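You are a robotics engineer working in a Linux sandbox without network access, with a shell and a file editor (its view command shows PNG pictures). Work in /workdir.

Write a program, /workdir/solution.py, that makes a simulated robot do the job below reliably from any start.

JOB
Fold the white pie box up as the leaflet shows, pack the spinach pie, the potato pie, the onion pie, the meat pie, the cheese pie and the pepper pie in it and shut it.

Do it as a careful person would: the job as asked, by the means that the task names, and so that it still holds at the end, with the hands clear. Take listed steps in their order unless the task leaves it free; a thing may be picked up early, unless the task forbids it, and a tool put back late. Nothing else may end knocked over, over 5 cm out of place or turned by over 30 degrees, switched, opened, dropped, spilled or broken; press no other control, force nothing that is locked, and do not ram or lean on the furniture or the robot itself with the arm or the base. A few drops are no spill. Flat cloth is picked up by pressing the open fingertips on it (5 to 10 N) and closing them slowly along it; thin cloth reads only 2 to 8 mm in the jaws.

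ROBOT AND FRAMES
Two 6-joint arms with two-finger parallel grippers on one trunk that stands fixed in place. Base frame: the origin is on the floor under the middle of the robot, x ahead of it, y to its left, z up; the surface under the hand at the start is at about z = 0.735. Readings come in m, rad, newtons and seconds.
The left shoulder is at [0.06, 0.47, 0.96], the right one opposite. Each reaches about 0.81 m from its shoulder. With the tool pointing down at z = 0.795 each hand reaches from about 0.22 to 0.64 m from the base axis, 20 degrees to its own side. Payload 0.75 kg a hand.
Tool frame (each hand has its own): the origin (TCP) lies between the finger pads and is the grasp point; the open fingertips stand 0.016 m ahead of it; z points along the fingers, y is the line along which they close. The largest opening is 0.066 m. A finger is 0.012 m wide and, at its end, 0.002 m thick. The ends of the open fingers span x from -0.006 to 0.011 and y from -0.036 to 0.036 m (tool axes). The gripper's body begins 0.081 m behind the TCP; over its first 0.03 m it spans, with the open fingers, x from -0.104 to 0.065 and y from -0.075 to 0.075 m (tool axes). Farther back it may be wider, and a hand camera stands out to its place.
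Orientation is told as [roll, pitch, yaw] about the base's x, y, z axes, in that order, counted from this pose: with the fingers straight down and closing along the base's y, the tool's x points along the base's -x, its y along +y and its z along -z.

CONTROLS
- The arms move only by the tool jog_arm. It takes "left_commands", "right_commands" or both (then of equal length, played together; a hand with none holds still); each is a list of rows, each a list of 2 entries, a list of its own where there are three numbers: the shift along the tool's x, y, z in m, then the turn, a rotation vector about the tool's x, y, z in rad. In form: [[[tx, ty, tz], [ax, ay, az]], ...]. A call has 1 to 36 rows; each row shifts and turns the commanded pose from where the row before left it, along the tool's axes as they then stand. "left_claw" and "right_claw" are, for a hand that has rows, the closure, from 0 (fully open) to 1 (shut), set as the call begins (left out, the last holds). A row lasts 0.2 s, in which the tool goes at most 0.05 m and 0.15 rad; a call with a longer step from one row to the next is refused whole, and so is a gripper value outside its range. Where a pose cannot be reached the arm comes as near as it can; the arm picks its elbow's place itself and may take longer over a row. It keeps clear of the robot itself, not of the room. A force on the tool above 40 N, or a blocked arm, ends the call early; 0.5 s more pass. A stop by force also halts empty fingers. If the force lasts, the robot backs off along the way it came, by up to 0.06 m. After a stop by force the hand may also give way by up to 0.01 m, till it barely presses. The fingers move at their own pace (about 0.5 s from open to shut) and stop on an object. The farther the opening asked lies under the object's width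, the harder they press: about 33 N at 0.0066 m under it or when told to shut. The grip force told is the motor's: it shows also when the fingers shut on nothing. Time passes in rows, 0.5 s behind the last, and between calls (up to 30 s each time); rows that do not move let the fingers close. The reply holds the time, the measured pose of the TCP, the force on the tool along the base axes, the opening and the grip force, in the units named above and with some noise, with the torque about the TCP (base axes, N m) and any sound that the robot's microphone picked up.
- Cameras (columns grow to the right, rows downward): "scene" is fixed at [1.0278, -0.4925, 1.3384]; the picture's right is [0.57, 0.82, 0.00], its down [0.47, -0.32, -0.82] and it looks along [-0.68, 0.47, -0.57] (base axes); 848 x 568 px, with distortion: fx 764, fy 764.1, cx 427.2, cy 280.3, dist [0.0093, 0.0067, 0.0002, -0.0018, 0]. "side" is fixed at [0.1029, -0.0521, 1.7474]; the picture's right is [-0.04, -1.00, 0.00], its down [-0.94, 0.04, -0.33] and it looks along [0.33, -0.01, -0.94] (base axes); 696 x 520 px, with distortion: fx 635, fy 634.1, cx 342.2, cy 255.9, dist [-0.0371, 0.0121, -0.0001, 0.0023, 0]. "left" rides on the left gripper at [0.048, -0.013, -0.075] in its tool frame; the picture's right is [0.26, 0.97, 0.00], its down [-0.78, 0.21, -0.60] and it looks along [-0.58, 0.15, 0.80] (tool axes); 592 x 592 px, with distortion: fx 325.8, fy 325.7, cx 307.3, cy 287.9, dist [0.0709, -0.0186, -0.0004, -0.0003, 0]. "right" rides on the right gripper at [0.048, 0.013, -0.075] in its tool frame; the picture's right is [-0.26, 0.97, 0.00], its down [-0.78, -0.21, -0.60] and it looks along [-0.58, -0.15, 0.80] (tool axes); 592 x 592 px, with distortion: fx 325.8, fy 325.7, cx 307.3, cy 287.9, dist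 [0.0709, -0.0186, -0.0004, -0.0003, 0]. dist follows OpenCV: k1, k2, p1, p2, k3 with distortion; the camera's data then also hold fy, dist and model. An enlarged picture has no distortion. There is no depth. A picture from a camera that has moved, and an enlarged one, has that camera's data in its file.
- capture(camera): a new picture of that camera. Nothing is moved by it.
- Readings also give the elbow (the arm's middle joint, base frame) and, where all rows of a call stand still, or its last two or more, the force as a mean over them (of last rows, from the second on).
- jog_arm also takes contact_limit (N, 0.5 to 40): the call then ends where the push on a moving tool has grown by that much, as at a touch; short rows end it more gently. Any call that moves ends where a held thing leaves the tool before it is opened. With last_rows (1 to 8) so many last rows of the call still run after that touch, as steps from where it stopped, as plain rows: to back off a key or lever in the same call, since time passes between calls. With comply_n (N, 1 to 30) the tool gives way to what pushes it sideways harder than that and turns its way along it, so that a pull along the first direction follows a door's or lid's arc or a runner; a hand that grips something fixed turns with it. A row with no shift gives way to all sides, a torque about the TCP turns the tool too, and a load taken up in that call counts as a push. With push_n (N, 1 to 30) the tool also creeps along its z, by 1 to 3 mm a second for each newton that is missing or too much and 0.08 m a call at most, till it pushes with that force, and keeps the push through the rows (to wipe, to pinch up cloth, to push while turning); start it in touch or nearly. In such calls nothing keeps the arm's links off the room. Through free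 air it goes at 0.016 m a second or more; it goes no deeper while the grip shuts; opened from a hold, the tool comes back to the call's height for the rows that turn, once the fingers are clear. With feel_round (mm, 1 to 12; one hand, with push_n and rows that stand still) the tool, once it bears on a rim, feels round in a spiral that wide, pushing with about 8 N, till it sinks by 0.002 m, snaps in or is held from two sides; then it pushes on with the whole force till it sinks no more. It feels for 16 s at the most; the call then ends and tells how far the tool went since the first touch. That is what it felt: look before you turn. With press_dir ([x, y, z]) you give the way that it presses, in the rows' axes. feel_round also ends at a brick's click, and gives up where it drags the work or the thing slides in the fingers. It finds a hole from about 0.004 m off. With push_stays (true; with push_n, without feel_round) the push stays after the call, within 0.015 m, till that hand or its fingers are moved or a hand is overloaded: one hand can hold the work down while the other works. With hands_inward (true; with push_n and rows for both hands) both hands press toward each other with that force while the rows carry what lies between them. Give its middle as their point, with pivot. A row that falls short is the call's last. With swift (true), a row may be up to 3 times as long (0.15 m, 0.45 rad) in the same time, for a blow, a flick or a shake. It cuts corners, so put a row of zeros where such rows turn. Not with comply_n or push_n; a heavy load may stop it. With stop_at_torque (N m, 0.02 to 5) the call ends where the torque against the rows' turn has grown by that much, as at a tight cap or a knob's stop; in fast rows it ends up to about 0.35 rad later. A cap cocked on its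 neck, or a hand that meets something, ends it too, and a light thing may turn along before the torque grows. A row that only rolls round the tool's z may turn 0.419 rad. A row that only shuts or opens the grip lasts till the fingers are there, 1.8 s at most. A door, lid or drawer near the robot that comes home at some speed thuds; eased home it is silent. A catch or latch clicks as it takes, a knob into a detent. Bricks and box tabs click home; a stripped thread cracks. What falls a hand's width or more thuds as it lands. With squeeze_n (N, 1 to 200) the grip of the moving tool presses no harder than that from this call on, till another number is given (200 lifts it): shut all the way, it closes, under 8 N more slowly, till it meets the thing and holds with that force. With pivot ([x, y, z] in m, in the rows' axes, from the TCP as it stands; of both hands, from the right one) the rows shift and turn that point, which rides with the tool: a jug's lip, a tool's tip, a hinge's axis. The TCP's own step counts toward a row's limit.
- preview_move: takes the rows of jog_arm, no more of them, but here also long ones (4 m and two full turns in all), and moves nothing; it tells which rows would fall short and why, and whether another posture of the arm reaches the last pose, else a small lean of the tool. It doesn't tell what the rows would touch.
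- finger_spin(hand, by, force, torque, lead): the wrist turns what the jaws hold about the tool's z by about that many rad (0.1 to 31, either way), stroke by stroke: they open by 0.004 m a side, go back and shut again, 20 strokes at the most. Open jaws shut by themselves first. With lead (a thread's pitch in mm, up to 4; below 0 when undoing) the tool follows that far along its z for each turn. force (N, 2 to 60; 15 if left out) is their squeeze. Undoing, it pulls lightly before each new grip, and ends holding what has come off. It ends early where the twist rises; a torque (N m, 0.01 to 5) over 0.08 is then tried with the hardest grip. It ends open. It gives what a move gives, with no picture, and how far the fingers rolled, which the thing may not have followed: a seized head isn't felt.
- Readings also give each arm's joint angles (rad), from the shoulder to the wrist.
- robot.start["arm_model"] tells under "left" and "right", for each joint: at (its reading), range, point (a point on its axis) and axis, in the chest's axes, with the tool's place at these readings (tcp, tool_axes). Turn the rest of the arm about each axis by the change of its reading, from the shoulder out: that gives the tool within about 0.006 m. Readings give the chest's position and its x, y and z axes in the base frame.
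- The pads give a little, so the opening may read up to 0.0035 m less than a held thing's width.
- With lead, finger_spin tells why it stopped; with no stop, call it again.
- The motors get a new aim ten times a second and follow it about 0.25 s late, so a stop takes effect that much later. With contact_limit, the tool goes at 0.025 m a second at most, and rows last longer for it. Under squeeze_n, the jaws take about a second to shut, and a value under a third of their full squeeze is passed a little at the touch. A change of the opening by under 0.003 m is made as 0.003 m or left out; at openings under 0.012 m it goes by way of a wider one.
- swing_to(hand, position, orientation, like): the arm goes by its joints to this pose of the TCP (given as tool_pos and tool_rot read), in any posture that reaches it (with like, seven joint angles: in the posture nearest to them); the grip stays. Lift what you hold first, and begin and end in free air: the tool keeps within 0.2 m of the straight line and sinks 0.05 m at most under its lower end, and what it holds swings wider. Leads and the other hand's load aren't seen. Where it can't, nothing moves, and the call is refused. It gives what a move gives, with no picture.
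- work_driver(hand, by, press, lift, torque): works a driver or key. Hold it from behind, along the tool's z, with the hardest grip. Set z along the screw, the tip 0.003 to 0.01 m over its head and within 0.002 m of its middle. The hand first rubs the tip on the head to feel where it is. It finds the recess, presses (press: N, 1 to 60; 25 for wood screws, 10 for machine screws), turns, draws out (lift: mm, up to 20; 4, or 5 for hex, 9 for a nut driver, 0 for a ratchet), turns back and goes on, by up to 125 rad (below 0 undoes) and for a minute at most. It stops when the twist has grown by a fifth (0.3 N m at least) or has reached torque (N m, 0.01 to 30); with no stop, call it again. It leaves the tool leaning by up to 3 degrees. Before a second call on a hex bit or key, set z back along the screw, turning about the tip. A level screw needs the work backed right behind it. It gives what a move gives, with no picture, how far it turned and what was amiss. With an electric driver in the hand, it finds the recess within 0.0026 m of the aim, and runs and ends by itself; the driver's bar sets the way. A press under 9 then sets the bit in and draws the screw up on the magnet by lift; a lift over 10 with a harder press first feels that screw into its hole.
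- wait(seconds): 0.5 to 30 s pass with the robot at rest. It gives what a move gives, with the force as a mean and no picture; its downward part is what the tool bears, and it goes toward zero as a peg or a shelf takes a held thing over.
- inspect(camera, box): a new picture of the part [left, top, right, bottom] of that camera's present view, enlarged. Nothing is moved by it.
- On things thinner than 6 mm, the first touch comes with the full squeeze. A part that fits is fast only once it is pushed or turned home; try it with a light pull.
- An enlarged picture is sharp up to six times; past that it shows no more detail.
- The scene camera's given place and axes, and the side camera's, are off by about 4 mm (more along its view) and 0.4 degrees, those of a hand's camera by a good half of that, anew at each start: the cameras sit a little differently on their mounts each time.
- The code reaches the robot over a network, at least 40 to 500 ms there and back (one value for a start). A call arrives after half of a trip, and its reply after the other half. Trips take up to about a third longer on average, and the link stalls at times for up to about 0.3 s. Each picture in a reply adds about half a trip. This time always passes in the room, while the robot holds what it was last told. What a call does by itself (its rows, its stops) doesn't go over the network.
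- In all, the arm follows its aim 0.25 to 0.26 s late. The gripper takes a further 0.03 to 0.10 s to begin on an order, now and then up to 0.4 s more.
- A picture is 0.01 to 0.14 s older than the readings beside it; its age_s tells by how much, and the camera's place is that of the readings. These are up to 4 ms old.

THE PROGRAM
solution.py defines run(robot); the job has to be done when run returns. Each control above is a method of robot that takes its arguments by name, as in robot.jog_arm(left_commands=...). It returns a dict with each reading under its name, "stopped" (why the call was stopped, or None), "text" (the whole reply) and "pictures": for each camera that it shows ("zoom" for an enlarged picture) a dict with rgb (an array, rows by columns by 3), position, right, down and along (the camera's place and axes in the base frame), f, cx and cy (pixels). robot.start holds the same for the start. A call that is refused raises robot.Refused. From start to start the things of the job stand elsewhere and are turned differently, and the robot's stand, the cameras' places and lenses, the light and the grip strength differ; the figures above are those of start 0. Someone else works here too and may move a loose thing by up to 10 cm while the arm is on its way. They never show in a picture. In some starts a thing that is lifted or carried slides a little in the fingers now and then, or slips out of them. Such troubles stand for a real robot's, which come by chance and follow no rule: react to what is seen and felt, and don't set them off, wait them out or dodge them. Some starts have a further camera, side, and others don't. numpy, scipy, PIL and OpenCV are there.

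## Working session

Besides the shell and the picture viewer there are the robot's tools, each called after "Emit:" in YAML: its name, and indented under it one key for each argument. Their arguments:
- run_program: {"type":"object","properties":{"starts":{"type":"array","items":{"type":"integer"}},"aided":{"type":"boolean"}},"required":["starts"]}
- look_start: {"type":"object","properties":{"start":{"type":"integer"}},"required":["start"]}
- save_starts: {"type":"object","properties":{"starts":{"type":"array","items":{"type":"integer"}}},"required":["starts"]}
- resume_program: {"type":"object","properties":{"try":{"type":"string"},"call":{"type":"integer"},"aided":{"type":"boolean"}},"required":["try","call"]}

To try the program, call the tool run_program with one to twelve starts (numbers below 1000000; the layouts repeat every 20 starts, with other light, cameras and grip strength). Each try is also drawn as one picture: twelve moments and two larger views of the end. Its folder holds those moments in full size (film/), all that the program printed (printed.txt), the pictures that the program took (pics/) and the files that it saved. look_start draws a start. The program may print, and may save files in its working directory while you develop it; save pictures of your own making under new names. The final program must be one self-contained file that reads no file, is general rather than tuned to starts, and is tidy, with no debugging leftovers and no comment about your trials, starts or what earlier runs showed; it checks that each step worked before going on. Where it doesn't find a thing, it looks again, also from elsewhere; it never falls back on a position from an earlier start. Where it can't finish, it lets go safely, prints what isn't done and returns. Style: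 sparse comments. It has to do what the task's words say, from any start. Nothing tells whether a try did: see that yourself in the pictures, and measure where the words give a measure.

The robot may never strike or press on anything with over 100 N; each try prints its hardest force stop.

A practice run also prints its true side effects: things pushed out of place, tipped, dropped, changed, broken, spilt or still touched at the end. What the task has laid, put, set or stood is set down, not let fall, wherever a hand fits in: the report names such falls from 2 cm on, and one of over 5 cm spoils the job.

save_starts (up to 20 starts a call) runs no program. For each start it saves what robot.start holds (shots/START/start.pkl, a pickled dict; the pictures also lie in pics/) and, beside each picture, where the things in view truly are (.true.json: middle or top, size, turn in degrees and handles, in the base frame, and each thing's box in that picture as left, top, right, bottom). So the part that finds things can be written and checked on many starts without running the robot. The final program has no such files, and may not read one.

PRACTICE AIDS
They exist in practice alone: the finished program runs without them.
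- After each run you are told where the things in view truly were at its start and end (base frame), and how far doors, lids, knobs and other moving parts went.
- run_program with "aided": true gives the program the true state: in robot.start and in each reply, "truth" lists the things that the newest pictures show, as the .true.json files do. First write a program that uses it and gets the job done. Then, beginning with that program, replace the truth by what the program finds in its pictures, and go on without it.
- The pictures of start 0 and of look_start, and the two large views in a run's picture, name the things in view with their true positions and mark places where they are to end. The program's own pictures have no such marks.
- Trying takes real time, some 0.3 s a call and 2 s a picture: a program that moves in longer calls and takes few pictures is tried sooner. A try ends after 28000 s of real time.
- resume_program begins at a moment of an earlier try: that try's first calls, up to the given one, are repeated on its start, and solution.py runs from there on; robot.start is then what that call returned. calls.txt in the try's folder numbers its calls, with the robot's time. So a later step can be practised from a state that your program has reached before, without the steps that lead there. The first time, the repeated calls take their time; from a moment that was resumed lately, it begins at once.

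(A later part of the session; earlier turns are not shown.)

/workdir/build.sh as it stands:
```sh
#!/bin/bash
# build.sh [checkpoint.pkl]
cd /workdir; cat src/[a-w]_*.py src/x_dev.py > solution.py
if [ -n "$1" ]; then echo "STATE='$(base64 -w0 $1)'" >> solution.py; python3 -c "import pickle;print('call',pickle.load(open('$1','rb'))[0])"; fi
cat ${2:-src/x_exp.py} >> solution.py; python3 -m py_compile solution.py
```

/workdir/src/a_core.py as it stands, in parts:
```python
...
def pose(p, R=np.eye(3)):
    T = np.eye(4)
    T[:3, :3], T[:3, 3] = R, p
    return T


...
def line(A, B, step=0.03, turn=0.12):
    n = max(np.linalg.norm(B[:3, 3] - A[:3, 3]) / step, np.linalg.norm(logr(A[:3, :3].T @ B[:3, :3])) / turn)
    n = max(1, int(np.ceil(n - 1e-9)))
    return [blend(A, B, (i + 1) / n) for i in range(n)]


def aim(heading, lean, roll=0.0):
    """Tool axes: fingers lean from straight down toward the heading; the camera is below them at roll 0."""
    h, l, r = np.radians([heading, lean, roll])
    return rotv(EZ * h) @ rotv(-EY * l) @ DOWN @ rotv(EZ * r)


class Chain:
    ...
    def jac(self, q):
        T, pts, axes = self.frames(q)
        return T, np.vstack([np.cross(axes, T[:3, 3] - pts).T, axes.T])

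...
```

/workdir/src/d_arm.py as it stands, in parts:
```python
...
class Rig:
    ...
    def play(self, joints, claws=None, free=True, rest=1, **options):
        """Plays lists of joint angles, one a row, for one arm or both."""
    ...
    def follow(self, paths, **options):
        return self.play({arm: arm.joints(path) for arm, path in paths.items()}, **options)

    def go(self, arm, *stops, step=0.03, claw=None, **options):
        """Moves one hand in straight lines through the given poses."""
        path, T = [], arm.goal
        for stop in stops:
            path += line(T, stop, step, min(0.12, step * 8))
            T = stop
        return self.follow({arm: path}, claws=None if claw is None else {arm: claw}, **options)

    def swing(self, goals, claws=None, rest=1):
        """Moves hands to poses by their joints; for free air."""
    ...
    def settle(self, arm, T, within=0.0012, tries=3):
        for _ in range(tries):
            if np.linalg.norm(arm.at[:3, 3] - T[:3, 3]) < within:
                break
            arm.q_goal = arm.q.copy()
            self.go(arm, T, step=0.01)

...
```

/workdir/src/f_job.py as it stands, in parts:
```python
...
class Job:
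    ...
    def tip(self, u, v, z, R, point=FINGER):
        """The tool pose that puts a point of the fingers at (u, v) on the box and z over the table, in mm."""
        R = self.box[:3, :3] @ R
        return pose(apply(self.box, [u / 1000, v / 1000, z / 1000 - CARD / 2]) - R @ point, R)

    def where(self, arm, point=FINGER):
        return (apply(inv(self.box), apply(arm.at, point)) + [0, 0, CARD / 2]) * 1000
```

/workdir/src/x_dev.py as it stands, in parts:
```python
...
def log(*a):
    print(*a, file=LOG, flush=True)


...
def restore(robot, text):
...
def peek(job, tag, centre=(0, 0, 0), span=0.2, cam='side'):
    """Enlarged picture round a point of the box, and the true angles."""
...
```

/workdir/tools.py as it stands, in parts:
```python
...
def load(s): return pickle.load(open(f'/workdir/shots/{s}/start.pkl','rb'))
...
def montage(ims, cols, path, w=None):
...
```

Emit:
run_program:
  starts: [13]
  aided: true

```text
start 13: the program ran to its end; ended at 62 s after 31 calls; force stops 0; side effects: none; picture: runs/007_start13/film.png
truly, at the start (base frame, m): white pie box middle [0.437, 0.024, 0.736], turned -1.0 degrees; spinach pie middle [0.407, -0.229, 0.75], turned -99.0 degrees; white pie box inside top [0.437, 0.026, 0.738], turned -1.0 degrees; potato pie middle [0.487, -0.234, 0.75], turned -90.0 degrees; onion pie middle [0.567, -0.239, 0.75], turned -81.0 degrees; meat pie middle [0.406, -0.31, 0.75], turned -99.0 degrees; cheese pie middle [0.486, -0.314, 0.75], turned -90.0 degrees; pepper pie middle [0.566, -0.319, 0.75], turned -81.0 degrees; pierced wind cover middle [0.432, -0.455, 0.77], turned -90.0 degrees; baking tray middle [0.488, -0.274, 0.739], turned -93.0 degrees; bowl grommet middle [0.337, -0.45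, 0.755], turned -90.0 degrees; brass shaft sleeve middle [0.332, -0.53, 0.775], turned -90.0 degrees; clay pipe bowl middle [0.412, -0.555, 0.772], turned -90.0 degrees; white pie box inner wall middle [0.433, -0.143, 0.736], turned to 0.0 degrees (shut 90.0, open 0.0); white pie box left side middle [0.323, 0.027, 0.736], turned to 0.0 degrees (shut 90.0, open 0.0); white pie box wall top middle [0.433, -0.119, 0.736], turned to 0.0 degrees (shut 90.0, open 0.0)
truly, at the end (base frame, m): white pie box middle [0.437, 0.024, 0.736], turned -1.0 degrees; spinach pie middle [0.407, -0.229, 0.75], turned -99.0 degrees; white pie box inside top [0.437, 0.026, 0.738], turned -1.0 degrees; potato pie middle [0.487, -0.234, 0.75], turned -90.0 degrees; onion pie middle [0.567, -0.239, 0.75], turned -81.0 degrees; meat pie middle [0.406, -0.31, 0.75], turned -99.0 degrees; cheese pie middle [0.486, -0.314, 0.75], turned -90.0 degrees; pepper pie middle [0.566, -0.319, 0.75], turned -81.0 degrees; bowl grommet middle [0.337, -0.45, 0.755], turned -90.0 degrees; white pie box left lid wing middle [0.338, 0.261, 0.736], turned to 0.0 degrees (shut 90.0, open 0.0); white pie box lid flap middle [0.444, 0.364, 0.736], turned to 0.0 degrees (shut 90.0, open 0.0); pierced wind cover middle [0.432, -0.455, 0.77], turned -90.0 degrees; brass shaft sleeve middle [0.332, -0.53, 0.775], turned -90.0 degrees; white pie box lid middle [0.442, 0.256, 0.736], turned to 0.0 degrees (shut 90.0, open 0.0); baking tray middle [0.488, -0.274, 0.739], turned -93.0 degrees; clay pipe bowl middle [0.412, -0.555, 0.772], turned -90.0 degrees
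truly, parts that move: white pie box inner wall turns from 90 (shut) to 0 (open) degrees: 0 at the start, 0 to 0 on the way, 0 at the end; white pie box left side turns from 90 (shut) to 0 (open) degrees: 0 at the start, 0 to 0 on the way, 0 at the end; white pie box wall top turns from 90 (shut) to 0 (open) degrees: 0 at the start, 0 to 0 on the way, 0 at the end; white pie box left back ear turns from 90 (shut) to 0 (open) degrees: 0 at the start, 0 to 0 on the way, 0 at the end; white pie box back wall turns from 90 (shut) to 0 (open) degrees: -0 at the start, -0 to -0 on the way, -0 at the end; white pie box left front ear turns from 90 (shut) to 0 (open) degrees: -0 at the start, -0 to -0 on the way, -0 at the end; white pie box front wall turns from 90 (shut) to 0 (open) degrees: -0 at the start, -0 to -0 on the way, -0 at the end; white pie box left lid wing turns from 90 (shut) to 0 (open) degrees: 0 at the start, 0 to 0 on the way, 0 at the end
```

```bash
cd /workdir; cat runs/007*/log.txt; ls runs/007*; tail -2 runs/007*/calls.txt
```

```text
left 1 0.0 [436.7  28.8   1.3]
left 2 0.22 [436.3  21.5  -0.8]
left 3 0.29 [435.   21.4  -1. ]
left 4 0.37 [436.4  20.8  -1.2]
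left 5 0.38 [434.2  22.4  -1.2]
left 6 0.42 [434.7  24.6  -1.4]
left 7 0.43 [434.9  24.6  -1.4]
left [ -0.    3.1   1.4   3.1  -5.7 -46.1  -0.    0.    0.5  -0.5  -1.8   0.   -0.3   0.2   0.1   1.5   3.    0.1]
right 8 0.4 [435.6  24.1  -1.3]
right 9 0.39 [433.6  23.7  -1.6]
right 10 0.39 [434.6  23.7  -1.4]
right 11 0.4 [435.6  24.9  -1.3]
right 12 0.42 [434.6  23.2  -1.5]
right 13 0.47 [435.6  22.5  -1.4]
right 14 0.53 [436.   23.2  -1.3]
right [  1.8   1.8  -3.5 -13.8  21.5  51.   -0.1   1.1   0.3   0.7   1.9   0.1  -0.2  -0.2  -0.   -4.    0.2   0.2]
CHECKPOINT cal 31
calls.txt
ck_cal.pkl
film
film.png
log.txt
pics
printed.txt
solution.py
30 57.2 s capture
31 61.7 s jog_arm
```

```bash
cd /workdir; cat > src/x_exp.py <<'EOF'
def run(robot):
    job=restore(robot,STATE); rig=job.rig; L,R=job.left,job.right
    RL=aim(-80,25); RR=aim(90,10)
    rig.swing({L:job.tip(20,70,40,RL),R:job.tip(-145,-40,40,RR)},claws={L:1,R:1})
    rig.go(L,job.tip(20,70,12,RL),step=0.01); rig.settle(L,job.tip(20,70,12,RL))
    for z in (6,3,0,-3,-8,-15):
        rig.go(L,job.tip(20,70,z,RL),step=0.003,free=False); log(z,job.where(L),rig.reply['left_ft_force'])
    rig.go(R,job.tip(-145,-40,10,RR),step=0.01); rig.settle(R,job.tip(-145,-40,10,RR))
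    def st(tag): log(tag,job.where(R),rig.reply['right_ft_force'],job.where(L))
    for z in (3,0,-4):
        rig.go(R,job.tip(-145,-40,z,RR),step=0.003,free=False); st(z)
    for u in (-139,-136,-133,-130):
        rig.go(R,job.tip(u,-40,-4,RR),step=0.002,free=False); st(u)
    peek(job,'pushed',(-60,0,0),0.15)
    a0=0
    for a1 in (10,20,40,70,90,110):
        path=[job.tip(-91.5-38*np.cos(a),-40,38*np.sin(a),RR) for a in np.radians(np.linspace(a0,a1,6)[1:])]
        rig.follow({R:path},free=False); st(a1); peek(job,f'arc {a1}',(-60,0,0),0.15); a0=a1
    rig.go(R,job.tip(-140,-40,50,RR),step=0.01); peek(job,'released',(-60,0,0),0.15)
    rig.robot.wait(seconds=10); peek(job,'later',(-60,0,0),0.15)
EOF
./build.sh runs/007_start13/ck_cal.pkl
cat > show.py <<'EOF'
import sys,glob; sys.path.insert(0,'/workdir')
from tools import *
d=sorted(glob.glob('/workdir/runs/*'))[-1] if len(sys.argv)<2 or sys.argv[1]=='-' else sorted(glob.glob(f'/workdir/runs/{sys.argv[1]}*'))[-1]
fs=sorted(glob.glob(d+'/peek_*.jpg')); print(d,len(fs))
if len(sys.argv)>2: fs=eval('fs['+sys.argv[2]+']')
cols=int(sys.argv[3]) if len(sys.argv)>3 else (3 if len(fs)<=9 else 4)
if fs: montage([Image.open(f) for f in fs],cols,'/workdir/pics/m0.png',w=1500//cols)
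EOF
```

```text
call 31
```

Emit:
resume_program:
  try: "007_start13"
  call: 31
  aided: true

```text
start 13: the program ran to its end; ended at 114 s after 37 calls; force stops 0; side effects: pie box is still touched; picture: runs/008_start13/film.png
truly, at the start (base frame, m): white pie box middle [0.437, 0.024, 0.736], turned -1.0 degrees; spinach pie middle [0.407, -0.229, 0.75], turned -99.0 degrees; white pie box inside top [0.437, 0.026, 0.738], turned -1.0 degrees; potato pie middle [0.487, -0.234, 0.75], turned -90.0 degrees; onion pie middle [0.567, -0.239, 0.75], turned -81.0 degrees; meat pie middle [0.406, -0.31, 0.75], turned -99.0 degrees; cheese pie middle [0.486, -0.314, 0.75], turned -90.0 degrees; pepper pie middle [0.566, -0.319, 0.75], turned -81.0 degrees; pierced wind cover middle [0.432, -0.455, 0.77], turned -90.0 degrees; baking tray middle [0.488, -0.274, 0.739], turned -93.0 degrees; bowl grommet middle [0.337, -0.45, 0.755], turned -90.0 degrees; brass shaft sleeve middle [0.332, -0.53, 0.775], turned -90.0 degrees; clay pipe bowl middle [0.412, -0.555, 0.772], turned -90.0 degrees; white pie box inner wall middle [0.433, -0.143, 0.736], turned to 0.0 degrees (shut 90.0, open 0.0); white pie box left side middle [0.323, 0.027, 0.736], turned to 0.0 degrees (shut 90.0, open 0.0); white pie box wall top middle [0.433, -0.119, 0.736], turned to 0.0 degrees (shut 90.0, open 0.0)
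truly, at the end (base frame, m): white pie box middle [0.446, 0.016, 0.736], turned -1.0 degrees; spinach pie middle [0.407, -0.229, 0.75], turned -99.0 degrees; white pie box inside top [0.446, 0.018, 0.738], turned -1.0 degrees; potato pie middle [0.487, -0.234, 0.75], turned -90.0 degrees; onion pie middle [0.567, -0.239, 0.75], turned -81.0 degrees; meat pie middle [0.406, -0.31, 0.75], turned -99.0 degrees; cheese pie middle [0.486, -0.314, 0.75], turned -90.0 degrees; pepper pie middle [0.566, -0.319, 0.75], turned -81.0 degrees; white pie box back wall middle [0.449, 0.134, 0.737], turned to 0.0 degrees (shut 90.0, open 0.0); white pie box left side middle [0.333, 0.019, 0.737], turned to 0.0 degrees (shut 90.0, open 0.0); white pie box right back ear middle [0.562, 0.131, 0.737], turned to 0.0 degrees (shut 90.0, open 0.0); white pie box left front ear middle [0.33, -0.102, 0.737], turned to 0.0 degrees (shut 90.0, open 0.0); white pie box right side middle [0.559, 0.014, 0.737], turned to 0.0 degrees (shut 90.0, open 0.0); white pie box left back ear middle [0.336, 0.136, 0.737], turned to 0.0 degrees (shut 90.0, open 0.0); white pie box lid middle [0.451, 0.247, 0.737], turned to -0.0 degrees (shut 90.0, open 0.0); white pie box right lid wing middle [0.555, 0.248, 0.737], turned to 0.0 degrees (shut 90.0, open 0.0)
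truly, parts that move: white pie box inner wall turns from 90 (shut) to 0 (open) degrees: 0 at the start, 0 to 0 on the way, 0 at the end; white pie box left side turns from 90 (shut) to 0 (open) degrees: 0 at the start, 0 to 0 on the way, 0 at the end; white pie box wall top turns from 90 (shut) to 0 (open) degrees: 0 at the start, 0 to 0 on the way, 0 at the end; white pie box left back ear turns from 90 (shut) to 0 (open) degrees: 0 at the start, 0 to 0 on the way, 0 at the end; white pie box back wall turns from 90 (shut) to 0 (open) degrees: -0 at the start, -0 to -0 on the way, 0 at the end; white pie box left front ear turns from 90 (shut) to 0 (open) degrees: -0 at the start, -0 to -0 on the way, 0 at the end; white pie box front wall turns from 90 (shut) to 0 (open) degrees: -0 at the start, -0 to -0 on the way, -0 at the end; white pie box left lid wing turns from 90 (shut) to 0 (open) degrees: 0 at the start, 0 to 0 on the way, 0 at the end
```

```bash
cd /workdir; python3 show.py; cat $(ls -d runs/* | tail -1)/log.txt
```

```text
/workdir/runs/008_start13 9
6 [20.3 68.6  7.1] [-4.5, 2.5, 4.7]
3 [20.8 68.1  5.7] [-9.3, 6.1, 6.8]
0 [22.4 67.1  5.4] [-10.0, 7.2, 9.2]
-3 [23.2 66.3  5.4] [-9.8, 8.2, 12.4]
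-8 [25.7 64.2  5.2] [-10.1, 9.2, 17.2]
-15 [27.4 62.9  5.2] [-10.2, 9.8, 21.3]
3 [-144.5  -41.1    2.5] [-4.5, -9.5, 3.8] [27.9 62.5  5.2]
0 [-144.3  -40.5    1.2] [-3.4, -7.8, 7.6] [27.9 62.3  5.4]
-4 [-144.3  -40.5    1.1] [-3.5, -12.4, 13.7] [28.1 62.2  5.3]
-139 [-144.2  -40.6    1.1] [-12.7, -16.0, 12.4] [28.2 62.1  5.3]
-136 [-143.6  -40.1    1.1] [-15.2, -18.5, 15.3] [28.4 62.   5.3]
-133 [-142.   -39.3    1.2] [-15.9, -15.9, 14.2] [28.6 62.   5.4]
-130 [-139.1  -38.2    1. ] [-14.1, -14.6, 12.0] [28.6 61.9  5.4]
@ 52 pushed [0.445, 0.017, 0.736] -1.0 0 {}
10 [-127.7  -44.1    2.7] [-0.5, -0.6, -5.5] [28.7 61.6  5.5]
@ 54 arc 10 [0.445, 0.017, 0.736] -1.0 0 {}
20 [-126.9  -44.7    7.3] [-0.1, -0.4, -6.8] [28.8 61.5  5.5]
@ 56 arc 20 [0.445, 0.017, 0.736] -1.0 0 {}
40 [-119.6  -44.7   18.9] [0.2, 0.1, -7.2] [29.  61.3  5.3]
@ 58 arc 40 [0.445, 0.017, 0.736] -1.0 0 {}
70 [-103.8  -44.8   31.6] [-7.2, -9.3, 0.5] [29.1 61.2  5.3]
@ 60 arc 70 [0.445, 0.017, 0.736] -1.0 0 {}
90 [-90.5 -42.2  37.4] [-7.9, -10.9, 2.1] [29.2 61.1  5.3]
@ 62 arc 90 [0.445, 0.017, 0.736] -1.0 0 {}
110 [-78.3 -42.5  35. ] [-8.3, -11.5, 1.7] [29.3 61.   5.3]
@ 64 arc 110 [0.445, 0.017, 0.736] -1.0 0 {}
@ 66 released [0.446, 0.016, 0.736] -1.0 0 {}
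@ 68 later [0.446, 0.016, 0.736] -1.0 0 {}
```

View /workdir/pics/m0.png

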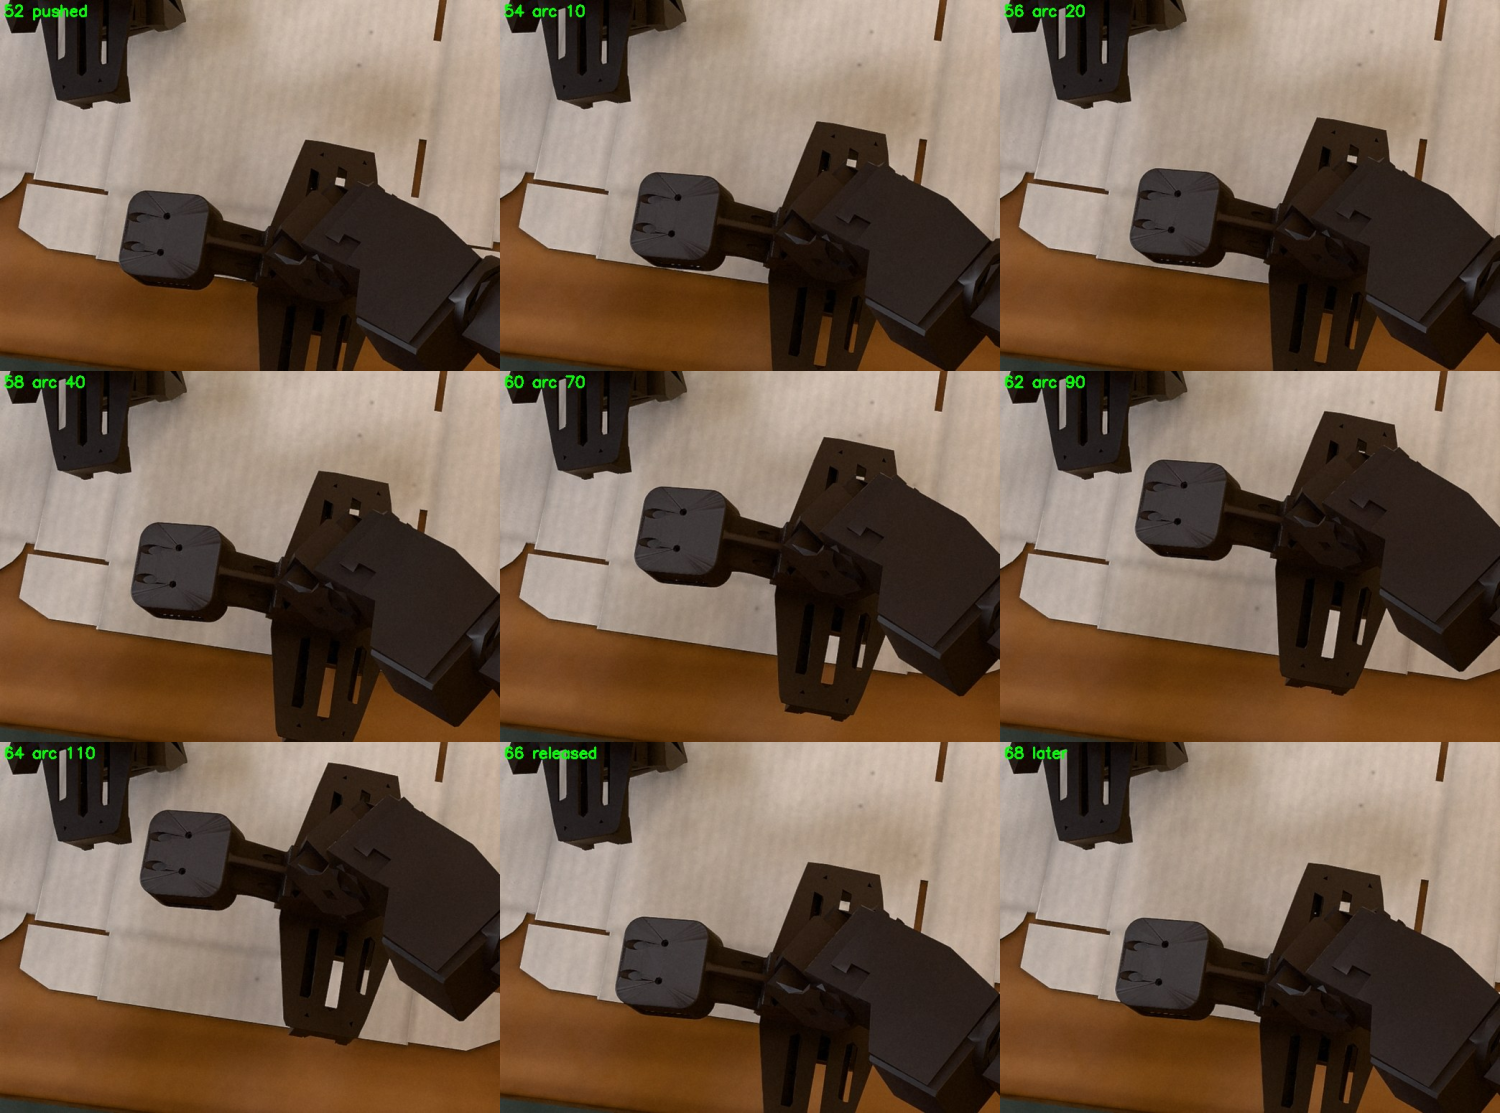

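```bash
cd /workdir; cat > src/x_exp.py <<'EOF'
def run(robot):
    job=restore(robot,STATE); rig=job.rig; L,R=job.left,job.right
    RL=aim(-70,20); RR=aim(80,25)
    P={L:job.tip(-135,230,8,RL),R:job.tip(150,-170,8,RR)}
    rig.swing({a:pose([0,0,.04])@T for a,T in P.items()},claws={L:1,R:1})
    for a,T in P.items(): rig.go(a,T,step=0.01); rig.settle(a,T)
    rig.follow({a:line(T,pose([0,0,-.008])@T,0.002) for a,T in P.items()},free=False)
    q0={a:a.q_goal.copy() for a in P}; D=[]
    lag={a:a.lag.copy() for a in P}
    K=np.array([43,265,227,10,37,10.])
    def do(e,tag):
        for a in P: a.lag=lag[a].copy(); a.lag[:,0]+=e(a)
        rig.play({a:[q0[a]]*3 for a in P},free=False)
        for a in P:
            r=rig.reply; D.append((a.name,tag,a.q_cmd-a.q,a.chain.jac(a.q)[1],np.r_[r[a.name+'_mean force'],r[a.name+'_wrist_torque']]))
        log(tag,*[x for a in P for x in (job.where(a),rig.reply[a.name+'_mean force'])])
    fz=lambda a,f: a.chain.jac(q0[a])[1][:3].T@np.array([0,0,-f])/K
    for f in (0,4,8,12,16): do(lambda a:fz(a,f),f'f{f}')
    for j in range(5):
        for s in (1,-1,0):
            do(lambda a:fz(a,16)+np.eye(6)[j]*s*[0.012,0.012,0.008,0.03,0.02][j],f'j{j} {s}')
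    pickle.dump(D,open('D.pkl','wb'))
    for a in P: a.lag=lag[a]
    rig.follow({a:line(T,pose([0,0,.04])@T,0.01) for a,T in P.items()})
EOF
./build.sh runs/007_start13/ck_cal.pkl
```

```text
call 31
```

Emit:
resume_program:
  try: "007_start13"
  call: 31

```text
start 13: the program crashed; ended at 96 s after 23 calls; force stops 2, the hardest at 49 N; side effects: none; picture: runs/009_start13/film.png
truly, at the start (base frame, m): white pie box middle [0.437, 0.024, 0.736], turned -1.0 degrees; spinach pie middle [0.407, -0.229, 0.75], turned -99.0 degrees; white pie box inside top [0.437, 0.026, 0.738], turned -1.0 degrees; potato pie middle [0.487, -0.234, 0.75], turned -90.0 degrees; onion pie middle [0.567, -0.239, 0.75], turned -81.0 degrees; meat pie middle [0.406, -0.31, 0.75], turned -99.0 degrees; cheese pie middle [0.486, -0.314, 0.75], turned -90.0 degrees; pepper pie middle [0.566, -0.319, 0.75], turned -81.0 degrees; pierced wind cover middle [0.432, -0.455, 0.77], turned -90.0 degrees; baking tray middle [0.488, -0.274, 0.739], turned -93.0 degrees; bowl grommet middle [0.337, -0.45, 0.755], turned -90.0 degrees; brass shaft sleeve middle [0.332, -0.53, 0.775], turned -90.0 degrees; clay pipe bowl middle [0.412, -0.555, 0.772], turned -90.0 degrees; white pie box inner wall middle [0.433, -0.143, 0.736], turned to 0.0 degrees (shut 90.0, open 0.0); white pie box left side middle [0.323, 0.027, 0.736], turned to 0.0 degrees (shut 90.0, open 0.0); white pie box wall top middle [0.433, -0.119, 0.736], turned to 0.0 degrees (shut 90.0, open 0.0)
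truly, at the end (base frame, m): white pie box middle [0.437, 0.024, 0.736], turned -1.0 degrees; spinach pie middle [0.407, -0.229, 0.75], turned -99.0 degrees; white pie box inside top [0.437, 0.026, 0.738], turned -1.0 degrees; potato pie middle [0.487, -0.234, 0.75], turned -90.0 degrees; onion pie middle [0.567, -0.239, 0.75], turned -81.0 degrees; meat pie middle [0.406, -0.31, 0.75], turned -99.0 degrees; cheese pie middle [0.486, -0.314, 0.75], turned -90.0 degrees; pepper pie middle [0.566, -0.319, 0.75], turned -81.0 degrees; white pie box left lid wing middle [0.338, 0.261, 0.736], turned to 0.0 degrees (shut 90.0, open 0.0); white pie box right front ear middle [0.547, -0.098, 0.736], turned to -0.0 degrees (shut 90.0, open 0.0); white pie box left back ear middle [0.326, 0.144, 0.736], turned to 0.0 degrees (shut 90.0, open 0.0); white pie box lid middle [0.442, 0.256, 0.736], turned to 0.0 degrees (shut 90.0, open 0.0); white pie box inner wall middle [0.433, -0.143, 0.736], turned to 0.0 degrees (shut 90.0, open 0.0); white pie box wall top middle [0.433, -0.119, 0.736], turned to 0.0 degrees (shut 90.0, open 0.0); baking tray middle [0.488, -0.274, 0.739], turned -93.0 degrees; white pie box front wall middle [0.434, -0.094, 0.736], turned to -0.0 degrees (shut 90.0, open 0.0)
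truly, parts that move: white pie box inner wall turns from 90 (shut) to 0 (open) degrees: 0 at the start, 0 to 0 on the way, 0 at the end; white pie box left side turns from 90 (shut) to 0 (open) degrees: 0 at the start, 0 to 0 on the way, 0 at the end; white pie box wall top turns from 90 (shut) to 0 (open) degrees: 0 at the start, 0 to 0 on the way, 0 at the end; white pie box left lid wing turns from 90 (shut) to 0 (open) degrees: 0 at the start, 0 to 0 on the way, 0 at the end; white pie box lid flap turns from 90 (shut) to 0 (open) degrees: 0 at the start, 0 to 0 on the way, 0 at the end; white pie box lid turns from 90 (shut) to 0 (open) degrees: 0 at the start, 0 to 0 on the way, 0 at the end; white pie box right front ear turns from 90 (shut) to 0 (open) degrees: -0 at the start, -0 to -0 on the way, -0 at the end; white pie box left back ear turns from 90 (shut) to 0 (open) degrees: 0 at the start, 0 to 0 on the way, 0 at the end
stopped: stopped in row 3 (left hand): the force on the tool passed its limit at 49 N (the readings are from after the stop); the commanded pose is now the measured one of: [1.222, -4.887]
right joints allow a turn about the tool's z of: [4.189, -1.745]
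chest position: [-0.0003, -0.0001, 0.96]
chest axes: [[1.0, -0.0001, 0.0004], [0.0001, 1.0, 0.0], [-0.0004, 0.0, 1.0]]
stops so far: 1, the hardest at 49 N
stopped in row 3 (left hand): the force on the tool passed its limit at 49 N (the readings are from after the stop); the commanded pose is now the measured one
stopped: stopped in row 2 (left hand): the force on the tool passed its limit at 45 N (the readings are from after the stop); the commanded pose is now the measured one 222, -4.887]
right joints allow a turn about the tool's z of: [4.189, -1.745]
chest position: [-0.0003, -0.0002, 0.96]
chest axes: [[1.0, -0.0001, 0.0003], [0.0001, 1.0, 0.0001], [-0.0003, -0.0001, 1.0]]
stops so far: 2, the hardest at 49 N
stopped in row 2 (left hand): the force on the tool passed its limit at 45 N (the readings are from after the stop); the commanded pose is now the measured one
Traceback (most recent call last):
  File "solution.py", line 719, in run
    do(lambda a:fz(a,16)+np.eye(6)[j]*s*[0.012,0.012,0.008,0.03,0.02][j],f'j{j} {s}')
    ~~^^^^^^^^^^^^^^^^^^^^^^^^^^^^^^^^^^^^^^^^^^^^^^^^^^^^^^^^^^^^^^^^^^^^^^^^^^^^^^^
  File "solution.py", line 713, in do
    r=rig.reply; D.append((a.name,tag,a.q_cmd-a.q,a.chain.jac(a.q)[1],np.r_[r[a.name+'_mean force'],r[a.name+'_wrist_torque']]))
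                                                                            ~^^^^^^^^^^^^^^^^^^^^^^
KeyError: 'left_mean force'
```

```bash
cd /workdir; cat $(ls -d runs/* | tail -1)/log.txt; python3 -c "
import pickle,glob,numpy as np
np.set_printoptions(suppress=True,precision=2,linewidth=200)
D=pickle.load(open(sorted(glob.glob('runs/*'))[-1]+'/D.pkl','rb'))
for h in ('left','right'):
    d=[x for x in D if x[0]==h]; E=np.array([x[2] for x in d]); T=np.array([-x[3].T@x[4] for x in d])
    print(h,'f16-f0',(E[4]-E[0])*1000,T[4]-T[0])
    for j in range(5): print(j,(E[5+3*j]-E[6+3*j])*1000,T[5+3*j]-T[6+3*j])
"
```

```text
f0 [-136.5  230.3    2. ] [-14.31, 15.35, 26.31] [ 150.3 -169.5    2.2] [-9.67, -4.31, 4.95]
f4 [-136.3  230.2    2. ] [-12.59, 13.69, 25.88] [ 150.5 -169.4    2. ] [-2.86, -0.86, 10.64]
f8 [-136.4  230.2    2. ] [-13.15, 10.22, 24.95] [ 150.7 -169.2    1.8] [1.57, 2.83, 14.83]
f12 [-136.4  230.1    2. ] [-10.06, 9.02, 27.17] [ 150.5 -169.3    1.8] [11.82, 10.14, 13.37]
f16 [-136.4  230.1    2. ] [-9.5, 8.88, 31.33] [ 150.2 -169.4    1.3] [10.7, 11.46, 16.95]
j0 1 [-136.6  230.1    2. ] [-6.08, 8.89, 27.22] [ 150.1 -169.3    1.4] [11.33, 9.16, 17.65]
j0 -1 [-136.5  230.2    2. ] [-10.02, -1.86, 18.5] [ 150.  -169.3    1.5] [2.88, 10.68, 16.45]
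j0 0 [-136.4  230.2    2. ] [-9.97, 10.36, 32.63] [ 150.2 -169.4    1.3] [-7.24, 3.57, 16.57]
j1 1 [-136.4  230.2    2. ] [-10.13, 10.2, 33.78] [ 150.2 -169.4    1.2] [4.89, 8.27, 20.12]
j1 -1 [-136.5  230.1    2. ] [-9.28, 7.4, 26.55] [ 150.1 -169.4    1.4] [-1.06, 6.64, 13.86]
j1 0 [-137.3  230.1    2.2] [-12.6, 12.99, 35.13] [ 149.8 -169.8    1.8] [1.08, 7.2, 13.18]
j2 1 [-137.2  229.9    2.2] [-6.1, -2.32, 22.51] [ 149.8 -169.9    1.5] [22.45, 17.19, 15.42]
j2 -1 [-137.1  229.9    2.1] [-17.32, 7.01, 29.31] [ 149.8 -170.     1.6] [3.0, 7.96, 13.26]
j2 0 [-137.1  230.     2. ] [-11.06, 4.42, 30.84] [ 149.9 -170.     1.6] [17.77, 14.35, 17.13]Traceback (most recent call last):
  File "<string>", line 4, in <module>
    D=pickle.load(open(sorted(glob.glob('runs/*'))[-1]+'/D.pkl','rb'))
                  ~~~~^^^^^^^^^^^^^^^^^^^^^^^^^^^^^^^^^^^^^^^^^^^^^^^
FileNotFoundError: [Errno 2] No such file or directory: 'runs/009_start13/D.pkl'
```

```bash
cd /workdir && ls -la . src runs && cat build.sh
```

```text
.:
total 144
drwxr-xr-x  8 agent agent  4096 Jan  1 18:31 .
drwxr-xr-x 22 root  root   4096 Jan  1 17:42 ..
drwxr-xr-x  2 agent agent  4096 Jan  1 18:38 __pycache__
-rwxr-xr-x  1 agent agent   318 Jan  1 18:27 build.sh
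drwxr-xr-x  2 agent agent  4096 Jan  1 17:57 pics
-rw-r--r--  1 agent agent 10531 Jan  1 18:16 pnp.pkl
drwxr-xr-x 12 agent agent  4096 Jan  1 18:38 runs
drwxr-xr-x 22 agent agent  4096 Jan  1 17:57 shots
-rw-r--r--  1 agent agent   472 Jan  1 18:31 show.py
-rw-r--r--  1 agent agent 60838 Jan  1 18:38 solution.py
drwxr-xr-x  2 agent agent  4096 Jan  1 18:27 src
drwxr-xr-x  3 agent agent  4096 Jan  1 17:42 start0
-rw-r--r--  1 agent agent   858 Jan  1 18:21 t_blank.py
-rw-r--r--  1 agent agent  2060 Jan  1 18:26 t_cal.py
-rw-r--r--  1 agent agent  2392 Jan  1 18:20 t_fing.py
-rw-r--r--  1 agent agent   951 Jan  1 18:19 t_fric.py
-rw-r--r--  1 agent agent   850 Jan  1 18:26 t_n.py
-rw-r--r--  1 agent agent  2401 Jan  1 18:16 t_pnp.py
-rw-r--r--  1 agent agent  1802 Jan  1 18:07 tools.py

runs:
total 48
drwxr-xr-x 12 agent agent 4096 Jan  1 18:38 .
drwxr-xr-x  8 agent agent 4096 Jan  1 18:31 ..
drwxr-xr-x  4 agent agent 4096 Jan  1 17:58 002_start2
drwxr-xr-x  4 agent agent 4096 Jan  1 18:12 003_start13
drwxr-xr-x  4 agent agent 4096 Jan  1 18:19 004_start13
drwxr-xr-x  4 agent agent 4096 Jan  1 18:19 004_start6
drwxr-xr-x  4 agent agent 4096 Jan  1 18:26 005_start0
drwxr-xr-x  4 agent agent 4096 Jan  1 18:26 005_start9
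drwxr-xr-x  4 agent agent 4096 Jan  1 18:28 006_start13
drwxr-xr-x  4 agent agent 4096 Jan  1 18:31 007_start13
drwxr-xr-x  4 agent agent 4096 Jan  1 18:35 008_start13
drwxr-xr-x  3 agent agent 4096 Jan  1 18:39 009_start13

src:
total 64
drwxr-xr-x 2 agent agent 4096 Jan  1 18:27 .
drwxr-xr-x 8 agent agent 4096 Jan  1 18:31 ..
-rw-r--r-- 1 agent agent 2847 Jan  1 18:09 a_core.py
-rw-r--r-- 1 agent agent 5615 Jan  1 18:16 b_box.py
-rw-r--r-- 1 agent agent 6391 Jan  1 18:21 c_see.py
-rw-r--r-- 1 agent agent 7137 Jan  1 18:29 d_arm.py
-rw-r--r-- 1 agent agent 2610 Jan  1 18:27 e_cal.py
-rw-r--r-- 1 agent agent 2649 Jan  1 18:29 f_job.py
-rw-r--r-- 1 agent agent 2681 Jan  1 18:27 x_dev.py
-rw-r--r-- 1 agent agent 1303 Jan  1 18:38 x_exp.py
-rw-r--r-- 1 agent agent 2314 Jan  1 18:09 x_exp1.py
-rw-r--r-- 1 agent agent 1579 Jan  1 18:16 x_exp2.py
-rw-r--r-- 1 agent agent 1057 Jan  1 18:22 x_exp3.py
#!/bin/bash
# build.sh [checkpoint.pkl]
cd /workdir; cat src/[a-w]_*.py src/x_dev.py > solution.py
if [ -n "$1" ]; then echo "STATE='$(base64 -w0 $1)'" >> solution.py; python3 -c "import pickle;print('call',pickle.load(open('$1','rb'))[0])"; fi
cat ${2:-src/x_exp.py} >> solution.py; python3 -m py_compile solution.py
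```

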